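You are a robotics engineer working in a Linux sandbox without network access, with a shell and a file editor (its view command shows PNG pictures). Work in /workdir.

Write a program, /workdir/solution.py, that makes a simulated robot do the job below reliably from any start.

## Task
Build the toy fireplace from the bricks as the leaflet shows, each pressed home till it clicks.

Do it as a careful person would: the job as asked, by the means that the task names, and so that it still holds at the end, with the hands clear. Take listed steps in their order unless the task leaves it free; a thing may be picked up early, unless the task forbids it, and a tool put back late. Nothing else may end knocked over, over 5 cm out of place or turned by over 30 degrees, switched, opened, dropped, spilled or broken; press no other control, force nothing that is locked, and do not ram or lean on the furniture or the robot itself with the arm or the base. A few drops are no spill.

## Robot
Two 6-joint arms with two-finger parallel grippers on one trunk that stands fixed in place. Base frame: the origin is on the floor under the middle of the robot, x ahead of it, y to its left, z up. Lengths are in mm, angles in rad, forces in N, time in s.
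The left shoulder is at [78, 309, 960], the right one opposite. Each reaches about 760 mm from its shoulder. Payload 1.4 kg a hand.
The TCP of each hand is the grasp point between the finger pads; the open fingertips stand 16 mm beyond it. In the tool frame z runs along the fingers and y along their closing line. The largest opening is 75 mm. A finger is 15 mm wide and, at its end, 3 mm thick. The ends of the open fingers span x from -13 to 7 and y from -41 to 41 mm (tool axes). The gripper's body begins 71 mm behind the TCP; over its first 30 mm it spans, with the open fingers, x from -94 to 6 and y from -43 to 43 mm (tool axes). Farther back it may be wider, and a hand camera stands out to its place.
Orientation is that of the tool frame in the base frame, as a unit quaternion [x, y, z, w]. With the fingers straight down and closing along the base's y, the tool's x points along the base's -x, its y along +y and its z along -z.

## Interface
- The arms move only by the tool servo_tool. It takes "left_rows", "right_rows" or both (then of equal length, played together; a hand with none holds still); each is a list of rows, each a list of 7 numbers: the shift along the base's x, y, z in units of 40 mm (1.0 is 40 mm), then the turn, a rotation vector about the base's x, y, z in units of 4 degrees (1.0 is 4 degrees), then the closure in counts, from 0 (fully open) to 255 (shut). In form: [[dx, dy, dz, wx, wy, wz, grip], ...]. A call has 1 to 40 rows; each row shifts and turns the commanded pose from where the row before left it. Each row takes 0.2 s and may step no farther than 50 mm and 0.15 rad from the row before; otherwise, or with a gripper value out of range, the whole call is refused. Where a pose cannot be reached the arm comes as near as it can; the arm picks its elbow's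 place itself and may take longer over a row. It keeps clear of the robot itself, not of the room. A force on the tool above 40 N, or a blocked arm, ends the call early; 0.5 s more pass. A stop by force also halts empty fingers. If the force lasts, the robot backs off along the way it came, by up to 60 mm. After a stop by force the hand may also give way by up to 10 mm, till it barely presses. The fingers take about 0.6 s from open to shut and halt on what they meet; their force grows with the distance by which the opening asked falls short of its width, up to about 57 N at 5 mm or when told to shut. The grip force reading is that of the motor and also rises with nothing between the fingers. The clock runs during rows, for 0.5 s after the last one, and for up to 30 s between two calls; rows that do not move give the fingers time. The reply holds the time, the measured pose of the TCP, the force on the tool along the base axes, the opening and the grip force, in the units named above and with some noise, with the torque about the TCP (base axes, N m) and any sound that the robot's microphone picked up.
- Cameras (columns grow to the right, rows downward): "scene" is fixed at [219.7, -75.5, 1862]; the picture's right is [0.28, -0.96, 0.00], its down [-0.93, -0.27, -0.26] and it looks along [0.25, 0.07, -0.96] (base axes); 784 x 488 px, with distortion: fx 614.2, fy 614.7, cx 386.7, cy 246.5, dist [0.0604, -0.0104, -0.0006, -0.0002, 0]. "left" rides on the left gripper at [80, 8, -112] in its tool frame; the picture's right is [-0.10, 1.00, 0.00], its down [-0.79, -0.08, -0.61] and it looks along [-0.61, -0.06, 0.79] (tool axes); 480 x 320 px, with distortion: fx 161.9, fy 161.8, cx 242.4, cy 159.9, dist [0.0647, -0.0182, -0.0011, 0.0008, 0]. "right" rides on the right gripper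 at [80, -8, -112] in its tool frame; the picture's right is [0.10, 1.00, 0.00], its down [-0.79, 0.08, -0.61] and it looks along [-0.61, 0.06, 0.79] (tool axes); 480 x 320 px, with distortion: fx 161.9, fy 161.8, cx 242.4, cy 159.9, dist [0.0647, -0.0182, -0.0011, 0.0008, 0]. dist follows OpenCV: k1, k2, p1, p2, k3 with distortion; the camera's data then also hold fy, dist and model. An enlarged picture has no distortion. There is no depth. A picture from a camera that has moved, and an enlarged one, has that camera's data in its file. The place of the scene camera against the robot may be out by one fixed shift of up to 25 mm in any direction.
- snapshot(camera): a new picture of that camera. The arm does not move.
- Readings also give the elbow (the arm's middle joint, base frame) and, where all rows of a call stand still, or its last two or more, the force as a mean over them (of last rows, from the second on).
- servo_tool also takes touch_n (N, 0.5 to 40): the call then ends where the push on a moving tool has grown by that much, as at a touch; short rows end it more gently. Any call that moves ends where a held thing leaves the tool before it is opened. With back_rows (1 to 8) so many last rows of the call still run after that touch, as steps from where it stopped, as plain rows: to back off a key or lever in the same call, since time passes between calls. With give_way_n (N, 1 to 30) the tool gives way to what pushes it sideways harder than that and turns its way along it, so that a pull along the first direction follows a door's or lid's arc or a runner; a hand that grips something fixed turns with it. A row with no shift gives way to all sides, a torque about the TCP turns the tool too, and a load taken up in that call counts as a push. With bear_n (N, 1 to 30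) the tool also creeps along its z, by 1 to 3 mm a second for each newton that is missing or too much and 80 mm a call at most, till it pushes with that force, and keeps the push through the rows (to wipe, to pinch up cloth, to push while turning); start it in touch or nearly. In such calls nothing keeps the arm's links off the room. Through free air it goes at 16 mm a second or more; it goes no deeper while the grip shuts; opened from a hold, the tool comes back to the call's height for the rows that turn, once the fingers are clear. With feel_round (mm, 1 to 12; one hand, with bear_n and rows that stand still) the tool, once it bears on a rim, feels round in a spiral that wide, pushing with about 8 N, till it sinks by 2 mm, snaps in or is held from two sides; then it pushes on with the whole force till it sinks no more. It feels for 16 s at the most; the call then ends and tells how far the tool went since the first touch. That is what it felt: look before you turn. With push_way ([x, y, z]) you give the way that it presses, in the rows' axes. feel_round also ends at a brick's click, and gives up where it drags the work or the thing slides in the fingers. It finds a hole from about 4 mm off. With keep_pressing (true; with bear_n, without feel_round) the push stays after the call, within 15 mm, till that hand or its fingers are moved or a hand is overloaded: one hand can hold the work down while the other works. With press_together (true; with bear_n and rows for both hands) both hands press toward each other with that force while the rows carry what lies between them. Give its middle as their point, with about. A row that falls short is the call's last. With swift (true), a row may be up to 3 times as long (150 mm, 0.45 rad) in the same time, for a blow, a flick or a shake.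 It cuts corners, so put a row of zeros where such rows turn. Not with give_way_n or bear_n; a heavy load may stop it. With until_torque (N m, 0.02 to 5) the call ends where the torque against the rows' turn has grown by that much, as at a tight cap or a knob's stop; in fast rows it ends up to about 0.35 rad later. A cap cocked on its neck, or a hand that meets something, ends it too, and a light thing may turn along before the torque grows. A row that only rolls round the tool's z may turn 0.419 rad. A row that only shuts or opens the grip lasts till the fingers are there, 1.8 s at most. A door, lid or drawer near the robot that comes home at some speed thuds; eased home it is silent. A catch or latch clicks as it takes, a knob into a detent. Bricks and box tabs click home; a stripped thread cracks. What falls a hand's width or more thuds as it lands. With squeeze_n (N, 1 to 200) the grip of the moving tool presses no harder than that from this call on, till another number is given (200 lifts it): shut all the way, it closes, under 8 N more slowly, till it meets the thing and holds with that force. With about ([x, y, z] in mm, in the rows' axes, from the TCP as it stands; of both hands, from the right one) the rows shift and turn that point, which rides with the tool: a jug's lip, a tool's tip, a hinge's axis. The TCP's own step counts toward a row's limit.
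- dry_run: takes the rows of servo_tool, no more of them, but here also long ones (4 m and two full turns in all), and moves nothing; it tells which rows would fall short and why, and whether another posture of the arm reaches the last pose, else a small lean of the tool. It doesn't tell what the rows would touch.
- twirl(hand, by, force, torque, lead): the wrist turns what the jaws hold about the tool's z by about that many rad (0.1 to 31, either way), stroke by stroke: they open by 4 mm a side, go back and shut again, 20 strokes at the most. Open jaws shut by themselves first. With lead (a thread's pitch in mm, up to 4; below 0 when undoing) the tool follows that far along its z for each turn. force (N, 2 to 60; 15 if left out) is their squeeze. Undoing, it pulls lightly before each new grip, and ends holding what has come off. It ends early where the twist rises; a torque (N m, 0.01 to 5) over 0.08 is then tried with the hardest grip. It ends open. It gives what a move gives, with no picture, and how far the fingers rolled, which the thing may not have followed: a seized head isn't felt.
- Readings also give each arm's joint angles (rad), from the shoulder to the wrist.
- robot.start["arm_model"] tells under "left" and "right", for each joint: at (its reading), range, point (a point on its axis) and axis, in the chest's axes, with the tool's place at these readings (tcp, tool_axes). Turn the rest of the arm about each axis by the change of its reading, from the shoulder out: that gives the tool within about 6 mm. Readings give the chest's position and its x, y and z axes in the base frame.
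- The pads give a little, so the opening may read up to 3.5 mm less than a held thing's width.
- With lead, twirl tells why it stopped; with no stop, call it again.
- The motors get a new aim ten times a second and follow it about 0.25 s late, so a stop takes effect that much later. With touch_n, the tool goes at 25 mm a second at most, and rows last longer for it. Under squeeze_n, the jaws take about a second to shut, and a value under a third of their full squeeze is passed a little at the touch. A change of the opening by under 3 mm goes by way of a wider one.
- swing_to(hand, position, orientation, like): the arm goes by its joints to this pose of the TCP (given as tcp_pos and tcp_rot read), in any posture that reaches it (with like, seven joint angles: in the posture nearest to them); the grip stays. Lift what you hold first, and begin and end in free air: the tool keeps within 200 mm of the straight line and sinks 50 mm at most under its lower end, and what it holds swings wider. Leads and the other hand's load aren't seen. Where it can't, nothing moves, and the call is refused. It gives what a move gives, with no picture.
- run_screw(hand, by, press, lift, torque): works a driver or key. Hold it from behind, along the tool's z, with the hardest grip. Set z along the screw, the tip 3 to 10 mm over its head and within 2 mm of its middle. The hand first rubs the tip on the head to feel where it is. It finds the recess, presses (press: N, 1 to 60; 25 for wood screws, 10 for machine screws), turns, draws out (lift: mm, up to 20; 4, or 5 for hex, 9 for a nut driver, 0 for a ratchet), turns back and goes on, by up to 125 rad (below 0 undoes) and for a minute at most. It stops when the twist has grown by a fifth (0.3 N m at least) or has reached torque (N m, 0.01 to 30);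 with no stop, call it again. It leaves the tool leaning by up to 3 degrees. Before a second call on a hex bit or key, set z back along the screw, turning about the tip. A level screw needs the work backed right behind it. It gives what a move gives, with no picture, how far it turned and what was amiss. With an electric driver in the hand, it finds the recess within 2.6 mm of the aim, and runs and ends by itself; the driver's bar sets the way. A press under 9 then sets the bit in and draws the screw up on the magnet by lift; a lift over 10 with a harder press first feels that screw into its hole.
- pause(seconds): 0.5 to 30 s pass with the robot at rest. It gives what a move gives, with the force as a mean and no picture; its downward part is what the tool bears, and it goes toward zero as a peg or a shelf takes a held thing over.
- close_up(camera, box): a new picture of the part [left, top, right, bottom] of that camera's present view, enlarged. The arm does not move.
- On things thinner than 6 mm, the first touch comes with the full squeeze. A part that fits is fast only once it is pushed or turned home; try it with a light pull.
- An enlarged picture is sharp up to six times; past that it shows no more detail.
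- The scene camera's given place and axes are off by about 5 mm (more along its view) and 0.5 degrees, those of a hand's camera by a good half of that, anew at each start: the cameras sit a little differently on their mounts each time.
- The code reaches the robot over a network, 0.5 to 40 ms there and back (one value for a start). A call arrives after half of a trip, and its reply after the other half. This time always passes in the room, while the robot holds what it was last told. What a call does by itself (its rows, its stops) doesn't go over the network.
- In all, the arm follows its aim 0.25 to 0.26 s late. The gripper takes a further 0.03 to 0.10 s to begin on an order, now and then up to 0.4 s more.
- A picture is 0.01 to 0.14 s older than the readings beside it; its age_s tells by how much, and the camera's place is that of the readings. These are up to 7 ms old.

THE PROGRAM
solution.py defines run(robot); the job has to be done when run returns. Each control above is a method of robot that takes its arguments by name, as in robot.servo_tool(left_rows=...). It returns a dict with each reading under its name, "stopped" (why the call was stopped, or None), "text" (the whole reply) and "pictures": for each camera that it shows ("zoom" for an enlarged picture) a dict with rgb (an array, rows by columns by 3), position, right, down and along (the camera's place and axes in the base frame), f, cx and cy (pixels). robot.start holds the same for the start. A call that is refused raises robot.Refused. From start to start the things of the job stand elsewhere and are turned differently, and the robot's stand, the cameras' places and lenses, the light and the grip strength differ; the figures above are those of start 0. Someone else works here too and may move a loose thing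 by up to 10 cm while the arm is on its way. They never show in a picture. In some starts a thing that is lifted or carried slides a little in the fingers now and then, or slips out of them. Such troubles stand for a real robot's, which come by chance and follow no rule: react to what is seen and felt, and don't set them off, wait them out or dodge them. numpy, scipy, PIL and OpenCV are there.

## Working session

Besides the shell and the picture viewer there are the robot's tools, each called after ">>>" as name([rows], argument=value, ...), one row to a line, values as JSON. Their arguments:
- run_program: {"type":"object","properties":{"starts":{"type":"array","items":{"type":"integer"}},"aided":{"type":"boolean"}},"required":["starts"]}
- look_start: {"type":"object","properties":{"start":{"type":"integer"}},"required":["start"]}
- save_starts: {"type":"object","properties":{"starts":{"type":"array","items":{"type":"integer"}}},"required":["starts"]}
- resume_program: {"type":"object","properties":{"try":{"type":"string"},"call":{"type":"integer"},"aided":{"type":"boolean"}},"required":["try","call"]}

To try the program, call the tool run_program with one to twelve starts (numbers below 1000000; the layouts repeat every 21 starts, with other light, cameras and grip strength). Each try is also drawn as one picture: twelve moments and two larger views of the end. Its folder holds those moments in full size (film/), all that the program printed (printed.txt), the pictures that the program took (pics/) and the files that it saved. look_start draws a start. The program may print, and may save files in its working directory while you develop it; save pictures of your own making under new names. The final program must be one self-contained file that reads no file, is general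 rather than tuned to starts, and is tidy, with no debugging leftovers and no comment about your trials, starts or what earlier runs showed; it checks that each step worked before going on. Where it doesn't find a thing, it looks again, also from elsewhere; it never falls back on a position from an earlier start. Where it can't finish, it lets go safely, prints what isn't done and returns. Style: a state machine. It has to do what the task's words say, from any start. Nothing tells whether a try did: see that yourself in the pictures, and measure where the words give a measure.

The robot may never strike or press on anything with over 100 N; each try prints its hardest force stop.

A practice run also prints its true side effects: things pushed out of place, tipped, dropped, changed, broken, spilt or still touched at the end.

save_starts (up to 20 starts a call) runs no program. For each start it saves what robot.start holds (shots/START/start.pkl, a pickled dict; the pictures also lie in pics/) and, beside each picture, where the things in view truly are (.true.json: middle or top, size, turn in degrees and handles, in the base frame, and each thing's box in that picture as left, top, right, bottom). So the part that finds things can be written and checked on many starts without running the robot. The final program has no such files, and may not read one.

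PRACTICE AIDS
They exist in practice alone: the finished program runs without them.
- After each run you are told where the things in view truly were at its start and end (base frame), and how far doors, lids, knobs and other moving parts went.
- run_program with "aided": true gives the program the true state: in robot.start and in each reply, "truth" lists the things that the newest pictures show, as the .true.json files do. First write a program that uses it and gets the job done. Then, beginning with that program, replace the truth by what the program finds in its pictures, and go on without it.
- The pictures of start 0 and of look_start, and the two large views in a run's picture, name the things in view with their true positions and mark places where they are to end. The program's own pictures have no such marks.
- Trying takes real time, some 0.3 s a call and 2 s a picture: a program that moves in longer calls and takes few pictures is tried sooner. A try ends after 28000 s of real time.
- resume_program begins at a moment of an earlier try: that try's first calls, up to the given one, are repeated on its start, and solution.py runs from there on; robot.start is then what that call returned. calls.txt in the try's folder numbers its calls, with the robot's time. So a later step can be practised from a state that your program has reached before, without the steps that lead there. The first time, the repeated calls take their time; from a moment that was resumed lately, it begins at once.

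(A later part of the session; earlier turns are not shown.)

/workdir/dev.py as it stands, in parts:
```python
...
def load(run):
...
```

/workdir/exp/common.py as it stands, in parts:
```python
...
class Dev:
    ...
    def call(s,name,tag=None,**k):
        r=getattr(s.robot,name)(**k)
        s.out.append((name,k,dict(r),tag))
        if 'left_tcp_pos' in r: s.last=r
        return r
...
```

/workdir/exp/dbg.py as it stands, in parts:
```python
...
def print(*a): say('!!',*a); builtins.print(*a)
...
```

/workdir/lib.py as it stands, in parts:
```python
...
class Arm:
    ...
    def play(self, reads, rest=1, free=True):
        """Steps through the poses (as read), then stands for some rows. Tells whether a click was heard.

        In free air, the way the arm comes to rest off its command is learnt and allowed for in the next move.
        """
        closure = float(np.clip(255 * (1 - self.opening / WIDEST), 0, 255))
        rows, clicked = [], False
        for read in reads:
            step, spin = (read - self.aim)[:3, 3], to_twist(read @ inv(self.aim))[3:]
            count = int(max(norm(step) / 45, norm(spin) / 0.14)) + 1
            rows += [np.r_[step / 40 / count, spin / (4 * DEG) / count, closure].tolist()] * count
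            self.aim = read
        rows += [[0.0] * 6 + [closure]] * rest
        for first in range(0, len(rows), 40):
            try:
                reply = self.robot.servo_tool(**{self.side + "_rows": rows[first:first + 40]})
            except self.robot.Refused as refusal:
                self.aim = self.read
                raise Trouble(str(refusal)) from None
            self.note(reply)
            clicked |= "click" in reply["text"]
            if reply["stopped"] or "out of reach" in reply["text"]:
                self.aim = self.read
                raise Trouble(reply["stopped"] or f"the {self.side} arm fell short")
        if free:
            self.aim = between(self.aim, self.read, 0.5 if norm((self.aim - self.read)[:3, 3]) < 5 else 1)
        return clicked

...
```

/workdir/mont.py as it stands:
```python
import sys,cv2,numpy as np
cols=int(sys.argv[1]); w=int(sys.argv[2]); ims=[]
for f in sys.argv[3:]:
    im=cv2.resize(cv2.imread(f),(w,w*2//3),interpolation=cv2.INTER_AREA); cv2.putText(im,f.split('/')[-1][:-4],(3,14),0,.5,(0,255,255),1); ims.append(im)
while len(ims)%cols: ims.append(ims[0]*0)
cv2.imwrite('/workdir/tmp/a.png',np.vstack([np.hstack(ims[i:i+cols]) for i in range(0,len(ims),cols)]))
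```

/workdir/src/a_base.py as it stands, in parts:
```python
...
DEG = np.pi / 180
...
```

```bash
cd /workdir && cat > lg.sh <<'EOF'
#!/bin/bash
# lg.sh run from to : log lines between call numbers
awk -v a=$2 -v b=$3 '{n=$1+0; if(n>0) c=n; if(c>=a&&c<=b) print}' /workdir/runs/$1/log.txt | sed -e 's/^ */ /' -e 's/-0\.0\b/0/g' -e 's/\b0\.\([0-9]\)/.\1/g'
EOF
chmod +x lg.sh; grep -v ' id ' runs/014_start8/log.txt | head -100 | sed -e 's/^ */ /' -e 's/\b0\.\([0-9]\)/.\1/g'
```

```text
 10 FIND_PLATE -> CALIBRATE
 41 CALIBRATE -> SURVEY
 base [379.7 -16.3 739.9 .0 .0 90.3]
 87 SURVEY -> CHOOSE
 loose 18 missing ['grey sloped brick'] doubts ['[530 148]', '[703 197]', '[236 -296]']
 87 CHOOSE -> SEARCH
 94 SEARCH -> SURVEY
 loose 18 missing ['grey sloped brick'] doubts []
 122 SURVEY -> CHOOSE
 loose 19 missing [] doubts ['[701 198]', '[499 222]']
 122 CHOOSE -> PICK
 ===== 0 black 1x4 brick left spin 0 tilt 0 [.0 .0 7.5] [352 437 23] GOAL
 125 sight [.91] [2.0 1.4 33.2 -.0 -.1 .3] z .2
 127 sight [.90] [-.1 .7 20.0 -.0 -.1 -.2] z .5
 129 sight [.90] [-.6 -.4 .3 -.0 -.1 -.2] z .8
 132 hand [.89] [.7 .1 .3 .4 -.5 -.2] w 14.4
 132 PICK -> PLACE
 134 hand [.83] [.5 .2 .6 .4 -.3 -.2] w 14.4
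 135 gauge [.95 .82] [-.98 .54 19.21 -.14 -.25 .15] F [1 0 1] plate [380.8 -15.4 740.1] 90.5 H [.5 .2 .6 .4 -.3 -.2] 
 137 gauge [.95 .83] [.23 1.28 11.24 -.25 -.25 .13] F [-4 5 2] plate [381.2 -15.5 738.9] 90.5 H [.5 .3 .6 .6 -.4 -.2] 
 139 gauge [.94 .82] [1.23 -.57 5.65 .49 -.13 -.33] F [-3 3 1] plate [381.2 -15.1 740.0] 90.6 H [.5 .2 .5 .5 -.3 -.3] 
 141 gauge [.95 .84] [1.94 -.56 4.31 .27 -.08 -.22] F [2 -4 -1] plate [380.8 -15.7 740.5] 90.5 H [.5 .2 .5 .5 -.3 -.2] 
 143 gauge [.94 .85] [2.06 -.77 4.52 -.00 .01 .34] F [4 -3 -1] plate [380.0 -16.7 740.6] 90.3 H [.5 .2 .6 .5 -.3 -.1] 
 145 gauge [.94 .82] [-1.48 -1.96 7.17 -.23 .37 -.02] F [-2 3 1] plate [379.3 -16.5 740.1] 90.2 H [.6 .2 .5 .4 -.3 -.2] 
 146 gauge [.94 .84] [-1.47 -1.98 7.20 -.26 .34 .04] F [-2 3 1] plate [379.3 -16.5 740.1] 90.2 H [.6 .2 .5 .4 -.3 -.1] 
 148 gauge [.94 .83] [-1.50 -1.08 3.83 .07 -.00 -.16] F [2 -2 5] plate [379.3 -16.9 739.4] 90.3 H [.6 .1 .4 .3 -.3 -.2] 
 150 gauge [.37] False F [-0 -0 2] plate [379.3 -16.9 739.4] 90.3 H [.6 .1 .4 .3 -.3 -.2] 
 150 PLACE -> None
 !! PLACE: the base plate is not where it was
 151 RECOVER -> SET_DOWN
 153 hand [.89] [.7 .1 .3 .2 -.5 -.1] w 14.4
 157 sight [.90] [-1.0 -.1 30.6 -.2 .6 .1] z .9
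 157 SET_DOWN -> CHOOSE
 157 CHOOSE -> PICK
 ===== 0 black 1x4 brick right spin 0 tilt 0 [.0 .0 7.5] [386 -336 27] GOAL
 160 sight [.89] [1.6 -.8 30.4 .2 -.0 -.2] z -.5
 162 sight [.88] [-.6 .2 19.2 .2 -.0 -.1] z -.1
 164 sight [.88] [.5 -.2 .1 .2 -.0 -.0] z -.1
 167 hand [.84] [-.1 .4 .6 .7 -.4 .3] w 14.6
 167 PICK -> PLACE
 169 hand [.79] [-.4 -.1 1.0 -.0 -.2 .4] w 14.6
 170 gauge [.39] False F [-0 2 1] plate [379.3 -16.9 739.9] 90.3 H [-.4 -.1 1.0 -.0 -.2 .4] 
 170 PLACE -> None
 !! PLACE: the base plate is not where it was
 171 RECOVER -> SET_DOWN
 173 hand [.84] [-.1 .4 .6 .7 -.4 .3] w 14.6
 177 sight [.86] [1.0 -.6 29.5 -.8 .3 -.3] z .2
 177 SET_DOWN -> CHOOSE
 177 CHOOSE -> PICK
 ===== 0 black 1x4 brick left spin 0 tilt 0 [.0 .0 7.5] [352 437 23] GOAL
 180 sight [.90] [-1.2 1.7 32.9 .1 -.0 .1] z .5
 182 sight [.90] [-.3 1.0 20.0 .1 -.0 .1] z .7
 184 sight [.90] [.9 .8 1.1 .1 -.0 .1] z .6
 186 sight [.90] [.8 .7 .9 .1 -.0 .1] z .6
 188 sight [.90] [-.4 .7 .2 .1 .0 .1] z .8
 191 hand [.90] [.1 .0 .5 .2 -.5 -.0] w 14.7
 191 PICK -> PLACE
 193 hand [.82] [-.0 .2 .7 .3 -.3 -.2] w 14.7
 194 gauge [.55 .83] [-5.08 -7.04 17.09 -.84 1.65 -.10] F [-1 0 1] plate [372.4 -9.4 741.6] 90.5 H [.0 .2 .6 .3 -.3 -.0] 
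 196 gauge [.94 .83] [-.14 -3.09 13.07 .68 -1.44 -.51] F [0 0 1] plate [370.0 -10.6 740.3] 90.4 H [-.1 .2 .8 .4 -.4 -.2] 
 198 gauge [.94 .83] [1.98 .59 7.95 .14 -.73 -.06] F [1 -2 -2] plate [370.6 -10.9 740.7] 90.5 H [-.1 .2 .7 .5 -.4 -.1] 
 200 gauge [.94 .85] [.22 .40 10.37 -.04 .05 -.22] F [1 -2 -1] plate [371.1 -10.3 740.6] 90.6 H [-.1 .1 .8 .4 -.4 -.2] 
 202 gauge [.94 .84] [-.07 .32 7.66 -.11 .03 .25] F [-1 1 1] plate [371.0 -9.9 740.1] 90.6 H [-.1 .2 .7 .5 -.4 -.1] 
 203 gauge [.94 .86] [-.05 .34 7.65 -.14 .06 .19] F [-1 1 1] plate [371.0 -9.8 740.2] 90.6 H [-.1 .2 .8 .5 -.4 -.1] 
 205 gauge [.94 .82] [.54 .81 4.09 .09 .16 .24] F [-2 -0 4] plate [370.9 -10.0 739.5] 90.7 H [-.0 .2 .8 .4 -.4 -.1] 
 207 gauge [.57 .82] [.32 .48 6.17 .26 -.88 -.79] F [1 -1 5] plate [374.5 -12.0 738.4] 91.1 H [-.1 .3 .8 .6 -.3 -.1] 
 209 gauge [.40] False F [0 -2 30] plate [374.5 -12.0 738.4] 91.1 H [-.1 .3 .8 .6 -.3 -.1] 
 209 PLACE -> None
 !! PLACE: the base plate is not where it was
 210 RECOVER -> SET_DOWN
 212 hand [.88] [-.2 .1 .7 .4 .8 -.1] w 14.7
 216 sight [.89] [1.4 -.9 29.0 -.7 -1.1 .3] z .6
 216 SET_DOWN -> CHOOSE
 216 CHOOSE -> PICK
 ===== 0 black 1x4 brick right spin 0 tilt 0 [.0 .0 7.5] [385 -336 27] GOAL
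 219 sight [.89] [-1.3 -1.6 33.8 -.0 -.2 -.1] z -.2
 221 sight [.89] [.2 -.2 19.6 -.0 -.2 .1] z -.2
 223 sight [.88] [1.0 .4 -.2 -.0 .2 .1] z .1
 225 sight [.85] [-.7 .7 -.5 .1 .3 -.0] z .1
 227 sight [.86] [-.4 .6 -1.2 -.1 .1 -.0] z .2
 230 hand [.81] [-.3 .4 .7 .6 -.4 .2] w 14.2
 230 PICK -> PLACE
 232 hand [.80] [-.7 -.0 1.2 .0 -.3 .3] w 14.2
 233 gauge [.92 .77] [1.10 -1.44 20.47 -.74 .46 .80] F [-0 -2 2] plate [374.0 -13.2 739.8] 90.5 H [-.9 -.1 1.4 -.2 -.0 .4] 
 235 gauge [.94 .80] [-.16 -.85 10.88 -.37 .02 .40] F [0 -0 2] plate [374.3 -13.7 739.6] 90.3 H [-.8 -.1 1.3 -.0 .0 .4] 
 237 gauge [.94 .82] [-.30 -.35 6.19 .03 .06 .11] F [-2 -3 0] plate [374.2 -13.6 739.9] 90.3 H [-.8 -.0 1.3 -.0 .0 .4] 
 238 gauge [.94 .80] [-.29 -.35 6.19 .00 .05 .11] F [-2 -3 0] plate [374.2 -13.6 739.8] 90.3 H [-.8 -.0 1.2 -.0 .0 .4] 
 240 gauge [.94 .81] [.14 -.02 3.27 .03 -.04 .25] F [-3 -4 4] plate [373.7 -13.5 739.3] 90.0 H [-.7 -.1 1.2 -.1 -.1 .4] 
 242 gauge [.93 .81] [.10 -.03 2.90 .47 .75 .07] F [-2 -1 5] plate [371.9 -16.5 739.4] 89.7 H [-.8 -.1 1.4 .0 -.2 .3] 
 244 gauge [.57 .82] [-.25 .46 .04 2.12 1.44 .79] F [-1 -2 28] plate [368.9 -17.3 735.9] 89.2 H [-.7 -.0 1.2 -.0 -.2 .4] CLICK
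 247 PLACE -> CHECK
 248 gauge [.93 .88] [.14 -.48 .08 -1.29 -.20 -.29] F [2 3 -1] plate [371.8 -17.9 740.6] 89.6 H [-.5 .1 -21.7 .5 .5 .3] CLICK
 248 CHECK -> CHOOSE
 248 CHOOSE -> PICK
 ===== 1 black 1x4 brick left spin 0 tilt 0 [.0 .0 7.5] [354 437 23] GOAL
 251 sight [.90] [-.7 2.5 32.9 -.0 -.2 .3] z .4
 253 sight [.91] [-.4 1.1 21.0 -.0 -.1 -.1] z .5
 255 sight [.89] [-.4 .8 19.5 -.0 -.0 -.2] z .7
 257 sight [.90] [.1 .1 1.1 -.0 -.1 .2] z .6
 259 sight [.89] [.1 .0 1.0 -.0 -.1 .2] z .7
```

```bash
cd /workdir && ./lg.sh 014_start8 260 420 | grep -v -e sight -e ' hand' | sed -e 's/ H \[[^]]*\]//' -e 's/gauge //' -e 's/plate //'
```

```text
 262 PICK -> PLACE
 265 [.94 .84] [.09 -.39 19.51 -.26 -.29 -.49] F [1 1 2] [372.2 -17.6 739.8] 89.8 
 267 [.94 .86] [1.01 .25 10.63 -.40 -.30 .07] F [0 -0 1] [373.2 -16.8 739.8] 90.0 
 269 [.94 .84] [1.40 -.24 6.41 -.08 -.44 .16] F [-2 2 0] [373.1 -16.8 740.0] 90.0 
 271 [.95 .87] [1.09 .08 5.09 -.14 -.18 .16] F [0 -3 -0] [373.0 -17.1 740.1] 90.0 
 273 [.94 .83] [.93 .87 4.83 .54 -.08 -.26] F [3 -3 -1] [373.0 -17.5 740.3] 89.9 
 275 [.94 .86] [.95 .16 5.76 .25 -.12 -.20] F [2 -3 -1] [372.5 -17.9 740.6] 89.8 
 276 [.94 .85] [.96 .15 5.80 .21 -.10 -.21] F [2 -3 -1] [372.5 -17.9 740.6] 89.8 
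 278 [.94 .85] [-.25 .02 3.24 .04 .36 .06] F [1 -3 2] [371.7 -18.0 739.8] 90.0 
 280 [.56 .85] [1.44 .34 1.93 .46 .86 -.31] F [-2 2 2] [368.8 -14.3 740.6] 90.4 
 282 [.94 .87] [-.23 -.12 .64 .75 -1.26 .19] F [-1 1 26] [365.9 -13.8 735.7] 90.2 
 284 [.94 .85] [-.16 .01 -.05 .37 -.10 .04] F [1 -1 30] [364.9 -10.7 733.7] 90.2 CLICK
 287 PLACE -> CHECK
 288 [.58 .90] [.38 .24 1.92 -1.05 .50 .26] F [2 -2 -1] [368.2 -13.2 737.5] 89.8 CLICK
 288 CHECK -> CHOOSE
 288 CHOOSE -> PICK
 ===== 2 orange sloped brick left spin 0 tilt 0 [.0 .0 7.5] [285 -112 -78] GOAL
 303 PICK -> PLACE
 306 [.88 .89] [-.53 .45 57.72 -.18 .15 -.83] F [3 -2 1] [369.4 -12.6 740.3] 90.3 
 308 [.90 .87] [.51 -.96 11.24 -.26 .24 .05] F [2 -2 1] [369.2 -12.3 740.3] 90.4 
 310 [.89 .86] [.50 -1.15 7.02 .06 .09 .16] F [-3 2 1] [368.8 -12.1 740.4] 90.3 
 312 [.90 .86] [1.07 -.65 6.00 .22 -.02 .14] F [2 -1 0] [369.0 -12.7 740.4] 90.3 
 314 [.89 .84] [1.25 -1.00 5.67 -.01 -.07 .30] F [3 -2 -1] [368.0 -13.8 740.5] 90.1 
 316 [.89 .86] [.62 -1.02 6.27 -.11 -.05 .28] F [-2 2 0] [367.7 -13.7 740.3] 90.1 
 317 [.90 .86] [.60 -1.01 6.29 -.12 -.11 .35] F [-2 2 0] [367.7 -13.7 740.3] 90.1 
 319 [.89 .86] [.97 -1.20 3.92 -.05 -.15 -.10] F [-1 0 4] [368.0 -13.2 739.7] 90.1 
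 321 [.89 .85] [.19 -1.04 2.56 .36 -.08 .36] F [-2 1 3] [368.0 -12.7 739.9] 89.5 
 323 [.58 .99] [.98 -2.23 -4.24 .24 -.63 .23] F [0 -1 26] [364.7 -10.8 738.9] 89.4 
 325 [.59 .99] [1.00 -1.68 -2.49 -.47 -.02 .05] F [-0 0 27] [364.7 -10.1 736.9] 89.5 CLICK
 play 326 left ['heard: pop']
 328 PLACE -> CHECK
 329 [.89 .91] [.04 -.26 .48 -.00 .38 -.04] F [4 -3 0] [366.4 -13.8 740.6] 89.3 CLICK
 329 CHECK -> CHOOSE
 329 CHOOSE -> PICK
 ===== 3 beige 2x3 right spin 90 tilt 0 [.0 .0 3.0] [476 -155 -83] GOAL
 341 PICK -> PLACE
 344 [.88 .86] [-.01 -1.55 56.39 -.22 .12 .27] F [-2 -2 -1] [366.3 -13.4 739.8] 89.2 
 346 [.83 .92] [-.25 -1.31 11.74 -.07 .20 .18] F [-2 0 1] [367.1 -14.3 739.9] 89.1 
 348 [.84 .93] [-.23 -1.42 7.03 -.05 .35 .15] F [-2 -1 0] [366.9 -14.2 739.7] 89.1 
 350 [.84 .92] [.67 .08 5.63 .31 -.16 .07] F [-0 2 -0] [367.2 -14.6 740.1] 89.0 
 352 [.84 .92] [-.19 -.29 5.72 .12 -.08 .09] F [3 2 -1] [367.0 -14.1 740.2] 89.1 
 353 [.85 .92] [-.18 -.30 5.71 .10 -.13 .12] F [3 2 -1] [367.0 -14.1 740.3] 89.1 
 355 [.84 .92] [-.40 -.82 3.60 -.10 .15 .02] F [-3 -2 2] [367.4 -14.5 739.5] 89.1 
 357 [.83 .91] [-.04 -.35 2.90 .70 .13 .04] F [2 2 2] [365.4 -15.1 739.7] 88.7 
 359 PLACE -> CHECK
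 360 [.88 .94] [-.04 -.16 3.10 .78 -.08 .14] F [-1 0 -2] [364.6 -14.9 739.8] 88.6 
 360 CHECK -> PRESS
 362 [.88 .94] [-.03 -.08 3.23 .90 .02 .11] F [-3 -2 -1] [364.2 -14.3 739.6] 88.7 
 364 [.86 .92] [-.04 -.10 3.28 .97 .15 .05] F [-1 -1 1] [364.0 -14.1 739.6] 88.8 
 366 [.85 .92] [-.03 -.12 3.25 .83 .13 .07] F [2 -0 2] [363.7 -14.0 739.6] 88.9 
 368 [.85 .92] [-.01 -.16 3.06 -.24 .05 .09] F [2 2 2] [363.9 -14.4 739.7] 88.8 
 370 [.84 .91] [.01 -.13 3.00 -.66 -.00 .13] F [3 2 2] [364.2 -15.5 739.5] 88.6 
 372 [.44] False F [-1 -0 26] [364.2 -15.5 739.5] 88.6 CLICK
 372 PRESS -> None
 !! PRESS: the base is not where it was
 374 RECOVER -> CHOOSE
 374 CHOOSE -> PICK
 ===== 3 beige 2x3 right spin 90 tilt 0 [.0 .0 3.0] [475 27 -155] GOAL
 389 PICK -> PLACE
 392 [.83 .84] [-5.27 -2.27 57.71 .02 .26 -.61] F [4 2 0] [362.5 -10.6 740.1] 88.9 
 394 [.84 .91] [.73 -2.31 11.72 .00 -.18 .05] F [-2 -1 0] [362.6 -11.2 740.1] 88.8 
 396 [.84 .92] [.64 -2.18 10.39 -.41 -.41 .10] F [-2 -1 5] [362.3 -11.2 739.2] 88.9 
 398 [.84 .92] [.59 -2.23 10.21 -.21 -.25 .02] F [-2 -2 8] [361.8 -11.0 738.6] 88.9 
 400 [.84 .92] [.53 -2.17 10.19 -.06 -.30 .03] F [0 0 12] [361.7 -11.4 738.2] 88.9 
 402 [.84 .91] [.50 -2.12 10.18 .02 -.23 .01] F [4 1 14] [361.2 -11.2 737.6] 88.9 
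 403 [.84 .92] [.51 -2.10 10.21 .02 -.16 -.01] F [4 1 14] [361.2 -11.1 737.6] 88.9 
 405 [.84 .91] [.49 -2.10 10.15 -.03 -.20 -.00] F [4 -1 23] [360.4 -12.2 735.5] 89.0 
 407 [.84 .91] [.50 -1.84 10.08 -.08 -.06 .12] F [3 -0 25] [358.7 -12.9 734.8] 88.9 
 409 PLACE -> CHECK
 410 [.59 .46] False F [-0 -0 -1] [358.7 -12.9 734.8] 88.9 
 410 CHECK -> None
 !! CHECK: the beige 2x3 is not seen where it should be
 412 RECOVER -> CHOOSE
 412 CHOOSE -> PICK
 ===== 3 beige 2x3 right spin 90 tilt 10 [.0 .0 4.2] [380 -38 -91] GOAL
 414 PICK -> None
 !! PICK: the beige 2x3 is not where it was
 416 RECOVER -> CHOOSE
 416 CHOOSE -> SEARCH
```

```bash
cd /workdir && (./lg.sh 014_start6 0 240; ./lg.sh 014_start3 0 150) | grep -v -e sight -e ' hand' -e ' id ' | sed -e 's/ H \[[^]]*\]//' -e 's/gauge //' -e 's/plate //' | cut -c1-150
```

```text
 7 FIND_PLATE -> CALIBRATE
 38 CALIBRATE -> SURVEY
 base [473.7 -191.7 738.5 .0 .0 87.1]
 84 SURVEY -> CHOOSE
 loose 19 missing [] doubts ['[554 -280]', '[342 -127]', '[544 -112]', '[419 -85]', '[627 -304]']
 84 CHOOSE -> PICK
 ===== 0 black 1x4 brick right spin 0 tilt 0 [.0 .0 7.5] [418 -26 93] GOAL
 93 PICK -> PLACE
 96 [.94 .82] [-.34 -2.28 19.05 -1.24 .02 .05] F [1 0 1] [472.3 -191.9 739.1] 87.1 
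 98 [.95 .85] [-.63 -.34 10.72 .13 .44 .03] F [-1 0 2] [472.1 -191.6 739.1] 87.2 
 100 [.94 .83] [-.99 .75 5.73 -.12 .32 .13] F [2 -0 0] [472.2 -191.1 739.6] 87.2 
 102 [.94 .84] [.44 1.17 5.35 .06 -.15 .25] F [2 1 -2] [472.4 -192.0 739.5] 87.0 
 104 [.94 .86] [.36 -.52 6.63 -.10 -.21 .18] F [-2 -1 -2] [472.4 -191.8 739.4] 87.1 
 105 [.94 .85] [.32 -.54 6.72 -.08 -.22 .16] F [-2 -1 -2] [472.3 -191.6 739.3] 87.1 
 107 [.95 .85] [1.05 .00 4.12 -.05 -.40 .18] F [2 0 4] [471.9 -191.2 738.8] 87.2 
 109 [.94 .86] [.21 -.10 3.08 .65 .77 .07] F [3 1 3] [468.1 -194.0 738.9] 86.9 
 111 [.94 .85] [.19 -.05 -.05 .04 -.16 .11] F [0 -1 25] [464.7 -193.3 734.7] 87.0 CLICK
 114 PLACE -> CHECK
 115 [.94 .90] [.19 -.12 -.23 -.11 .06 -.03] F [2 0 -2] [468.1 -194.4 739.5] 87.0 CLICK
 115 CHECK -> CHOOSE
 115 CHOOSE -> PICK
 ===== 1 black 1x4 brick right spin 0 tilt 0 [.0 .0 7.5] [503 -352 8] GOAL
 124 PICK -> PLACE
 127 [.93 .83] [-.88 -.12 17.78 -1.31 .33 -.36] F [-5 -3 1] [468.3 -194.0 739.0] 87.1 
 129 [.93 .85] [1.07 -.23 11.29 -.97 -.01 -.11] F [-0 -0 1] [468.1 -195.6 739.0] 86.9 
 131 [.93 .84] [.83 .69 6.59 .40 .16 .41] F [-1 -1 1] [468.3 -196.1 739.1] 86.8 
 133 [.93 .84] [-.11 .73 4.81 .44 .12 .13] F [4 2 -0] [468.8 -196.2 739.7] 86.8 
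 134 [.93 .85] [-.12 .77 4.84 .47 .06 .21] F [4 2 -0] [468.8 -196.2 739.8] 86.8 
 136 [.93 .84] [-.36 1.11 4.05 .10 .00 .22] F [4 1 3] [468.2 -195.4 738.8] 86.9 
 138 [.93 .84] [.15 -.14 3.13 -.70 -.75 .20] F [3 3 4] [471.3 -194.4 738.6] 86.5 
 140 [.78 .82] [-.31 -.39 .91 .60 .55 .48] F [-1 0 25] [468.9 -194.4 733.8] 86.2 CLICK
 143 PLACE -> CHECK
 144 [.92 .90] [.72 -.06 -.85 -.02 -.47 .08] F [-0 0 -2] [472.8 -194.4 739.3] 86.5 CLICK
 144 CHECK -> CHOOSE
 144 CHOOSE -> PICK
 ===== 2 orange sloped brick right spin 0 tilt 0 [.0 .0 7.5] [309 -245 97] GOAL
 153 PICK -> PLACE
 156 [.88 .86] [-.18 -.79 58.03 -.79 -.16 .67] F [-4 -0 -0] [473.1 -195.0 738.5] 86.4 
 158 [.89 .85] [-.66 -2.60 10.02 -.09 -.02 .01] F [-4 -1 1] [472.7 -195.2 739.0] 86.4 
 160 [.88 .81] [-1.19 -.92 5.86 .33 .14 -.24] F [0 0 1] [472.8 -194.4 739.2] 86.5 
 162 [.88 .81] [-1.27 -.41 5.24 .49 .21 -.39] F [3 0 0] [472.3 -193.3 739.3] 86.5 
 164 [.88 .81] [.01 -.67 4.40 .00 -.00 -.30] F [5 1 -1] [472.2 -192.9 739.5] 86.6 
 166 [.88 .82] [-.10 -.45 5.98 -.14 .04 -.37] F [4 1 -1] [472.1 -192.9 739.6] 86.7 
 167 [.88 .81] [-.12 -.60 5.79 -.09 .12 -.36] F [4 1 -1] [472.1 -192.9 739.6] 86.7 
 169 [.88 .80] [.18 -1.65 3.73 -.19 -.01 -.10] F [-3 -1 2] [472.0 -193.0 738.7] 86.6 
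 171 [.35] False F [1 0 1] [472.0 -193.0 738.7] 86.6 
 171 PLACE -> None
 !! PLACE: the base is not where it was
 172 RECOVER -> SET_DOWN
 175 SET_DOWN -> None
 play 176 right ['stops so far: 1, the hardest at 48 N']
 play 177 right ['stops so far: 1, the hardest at 48 N']
 177 RECOVER -> CHOOSE
 177 CHOOSE -> SEARCH
 play 178 right ['stops so far: 1, the hardest at 48 N']
 play 181 right ['stops so far: 1, the hardest at 48 N']
 play 185 right ['stops so far: 1, the hardest at 48 N']
 play 188 right ['stops so far: 1, the hardest at 48 N']
 play 192 right ['stops so far: 1, the hardest at 48 N']
 play 195 right ['stops so far: 1, the hardest at 48 N']
 play 199 right ['stops so far: 1, the hardest at 48 N']
 201 SEARCH -> SURVEY
 loose 16 missing ['orange sloped brick'] doubts []
 play 202 right ['stops so far: 1, the hardest at 48 N']
 play 205 right ['stops so far: 1, the hardest at 48 N']
 play 208 right ['stops so far: 1, the hardest at 48 N']
 play 212 right ['stops so far: 1, the hardest at 48 N']
 play 216 right ['stops so far: 1, the hardest at 48 N']
 play 217 left ['stops so far: 1, the hardest at 48 N']
 play 220 left ['stops so far: 1, the hardest at 48 N']
 play 223 left ['stops so far: 1, the hardest at 48 N']
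 play 226 left ['stops so far: 1, the hardest at 48 N']
 228 SURVEY -> CHOOSE
 loose 16 missing ['orange sloped brick'] doubts ['[451 71]', '[394 110]', '[355 -52]', '[554 -270]', '[338 -123]']
 228 CHOOSE -> SEARCH
 play 229 left ['stops so far: 1, the hardest at 48 N']
 play 230 right ['stops so far: 1, the hardest at 48 N']
 play 234 right ['stops so far: 1, the hardest at 48 N']
 play 238 right ['stops so far: 1, the hardest at 48 N']
 play 241 right ['stops so far: 1, the hardest at 48 N']
 play 242 left ['stops so far: 1, the hardest at 48 N']
 play 245 left ['stops so far: 1, the hardest at 48 N']
 7 FIND_PLATE -> CALIBRATE
 38 CALIBRATE -> SURVEY
 base [502.8 -117.4 739.4 .0 .0 96.1]
 84 SURVEY -> CHOOSE
 loose 19 missing [] doubts ['[728 -33]', '[682 58]', '[558 174]', '[537 260]']
 84 CHOOSE -> PICK
 ===== 0 black 1x4 brick right spin 0 tilt 0 [.0 .0 7.5] [396 -239 112] GOAL
 99 PICK -> PLACE
 102 [.91 .74] [1.20 -1.51 19.53 -1.93 -.22 .27] F [-3 -1 1] [501.6 -118.4 739.4] 96.0 
 104 [.93 .74] [-.02 -.95 11.68 .10 .14 .33] F [-2 0 0] [501.2 -118.1 739.5] 96.0 
 106 [.93 .73] [-.42 .22 4.10 .26 .15 .05] F [4 2 -0] [501.3 -117.8 740.2] 96.1 
 108 [.93 .76] [-.43 .45 4.92 .17 .09 .01] F [4 2 -0] [501.3 -117.6 740.2] 96.1 
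 109 [.93 .73] [-.41 .45 4.92 .12 .04 -.01] F [4 2 -0] [501.3 -117.6 740.2] 96.1 
 111 [.93 .74] [.72 .74 4.23 .24 -.22 .14] F [2 1 3] [501.0 -117.8 739.5] 96.0 
 113 [.93 .76] [.11 -.13 3.38 -.78 -.44 .23] F [4 3 2] [503.6 -117.8 739.3] 95.9 
 115 [.93 .78] [.16 -.11 .10 -.01 -.23 .19] F [-0 -0 26] [500.5 -117.5 733.9] 96.0 CLICK
 118 PLACE -> CHECK
 119 [.41] False F [7 4 -3] [500.5 -117.5 733.9] 96.0 CLICK
 119 CHECK -> None
 !! CHECK: the base is not where it was
 121 RECOVER -> CHOOSE
 121 CHOOSE -> PICK
 ===== 0 black 1x4 brick right spin 0 tilt 0 [.0 .0 12.8] [461 -122 96] GOAL
 138 PICK -> PLACE
 141 [.30] False F [-1 0 1] [500.5 -117.5 739.4] 96.0 
 141 PLACE -> None
 !! PLACE: the base is not where it was
 142 RECOVER -> SET_DOWN
 148 SET_DOWN -> CHOOSE
 148 CHOOSE -> PICK
 ===== 0 black 1x4 brick right spin 0 tilt 0 [.0 .0 7.5] [466 -120 96] GOAL
```

```bash
cd /workdir && python3 - <<'EOF'
import sys; sys.path.insert(0,'/workdir')
from dev import *
st,L=load('014_start8')
for i,(n,k,r) in enumerate(L):
    if 'heard' in r['text']: print(i+1,n,repr(r.get('heard')),[l for l in r['text'].split('\n') if 'heard' in l])
for i in range(135,150):
    n,k,r=L[i]
    if n=='servo_tool':
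        rows=np.array(k['left_rows']); p=[x for x in L[:i] if x[0]=='servo_tool'][-1][2]
        print(i+1,len(rows),rows[:,:3].sum(0)*40,rows[:,3:6].sum(0)*4,np.array(r['left_tcp_pos'])-p['left_tcp_pos'],(np.array(r['left_joint angles'])-p['left_joint angles'])/DEG)
EOF
cd runs/014_start8; python3 ../../mont.py 3 480 0148_gauge.jpg 0150_gauge.jpg 0319_gauge.jpg 0323_gauge.jpg 0329_gauge.jpg 0370_gauge.jpg; cd ../..; ./lg.sh 014_start8 60 122 | grep -e '-29[0-9]' -e '-28[0-9]' -e SEARCH -e '^ 9[0-4]'
```

```text
243 servo_tool 'click' ['heard: click']
283 servo_tool 'click' ['heard: click']
324 servo_tool 'click' ['heard: click']
326 servo_tool 'pop' ['heard: pop']
327 servo_tool 'click' ['heard: click']
371 servo_tool 'click' ['heard: click']
136 6 [ 0.94  1.09 -8.44] [-0.15  0.21  0.01] [-0.4  1.2 -8.7] [-0.11  0.63  0.    1.03 -1.6   0.    0.  ]
138 5 [ 0.86 -0.01 -5.43] [-0.07  0.2  -0.05] [ 2.5  1.2 -5.1] [-0.52  0.69  0.   -0.11 -0.29 -0.57 -0.92]
140 3 [-0.39 -0.04  0.96] [-0.14 -0.38  0.25] [-0.8  0.3 -0.8] [ 0.11 -0.23  0.    0.69 -0.69  0.11  0.11]
142 4 [-0.6  -1.05  1.33] [-0.01 -0.16  0.01] [-0.8 -0.9  0.4] [ 0.23 -0.17  0.    0.29 -0.4   0.17  0.46]
144 4 [-0.78 -1.22  0.8 ] [ 0.06 -0.03 -0.26] [ 0.6 -3.   2.5] [ 0.17  0.11  0.   -0.8   0.4   0.   -0.17]
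147 4 [-1.09 -1.28 -6.2 ] [-0.06  0.74 -0.02] [-0.6 -0.5 -4. ] [ 0.11  0.69  0.   -0.34  0.11 -0.06  0.11]
149 11 [-1.98  1.02 -0.6 ] [-0.09 -0.03  0.14] [-6.3  7.4 -1.1] [-0.11 -0.4   0.    1.09  0.86 -0.23  0.17]
 loose 18 missing ['grey sloped brick'] doubts ['[530 148]', '[703 197]', '[236 -296]']
 87 CHOOSE -> SEARCH
 94 SEARCH -> SURVEY
 119 id [234 -296] ('grey sloped brick', '[231.6 -298.0 738.5 -84.6]')
```

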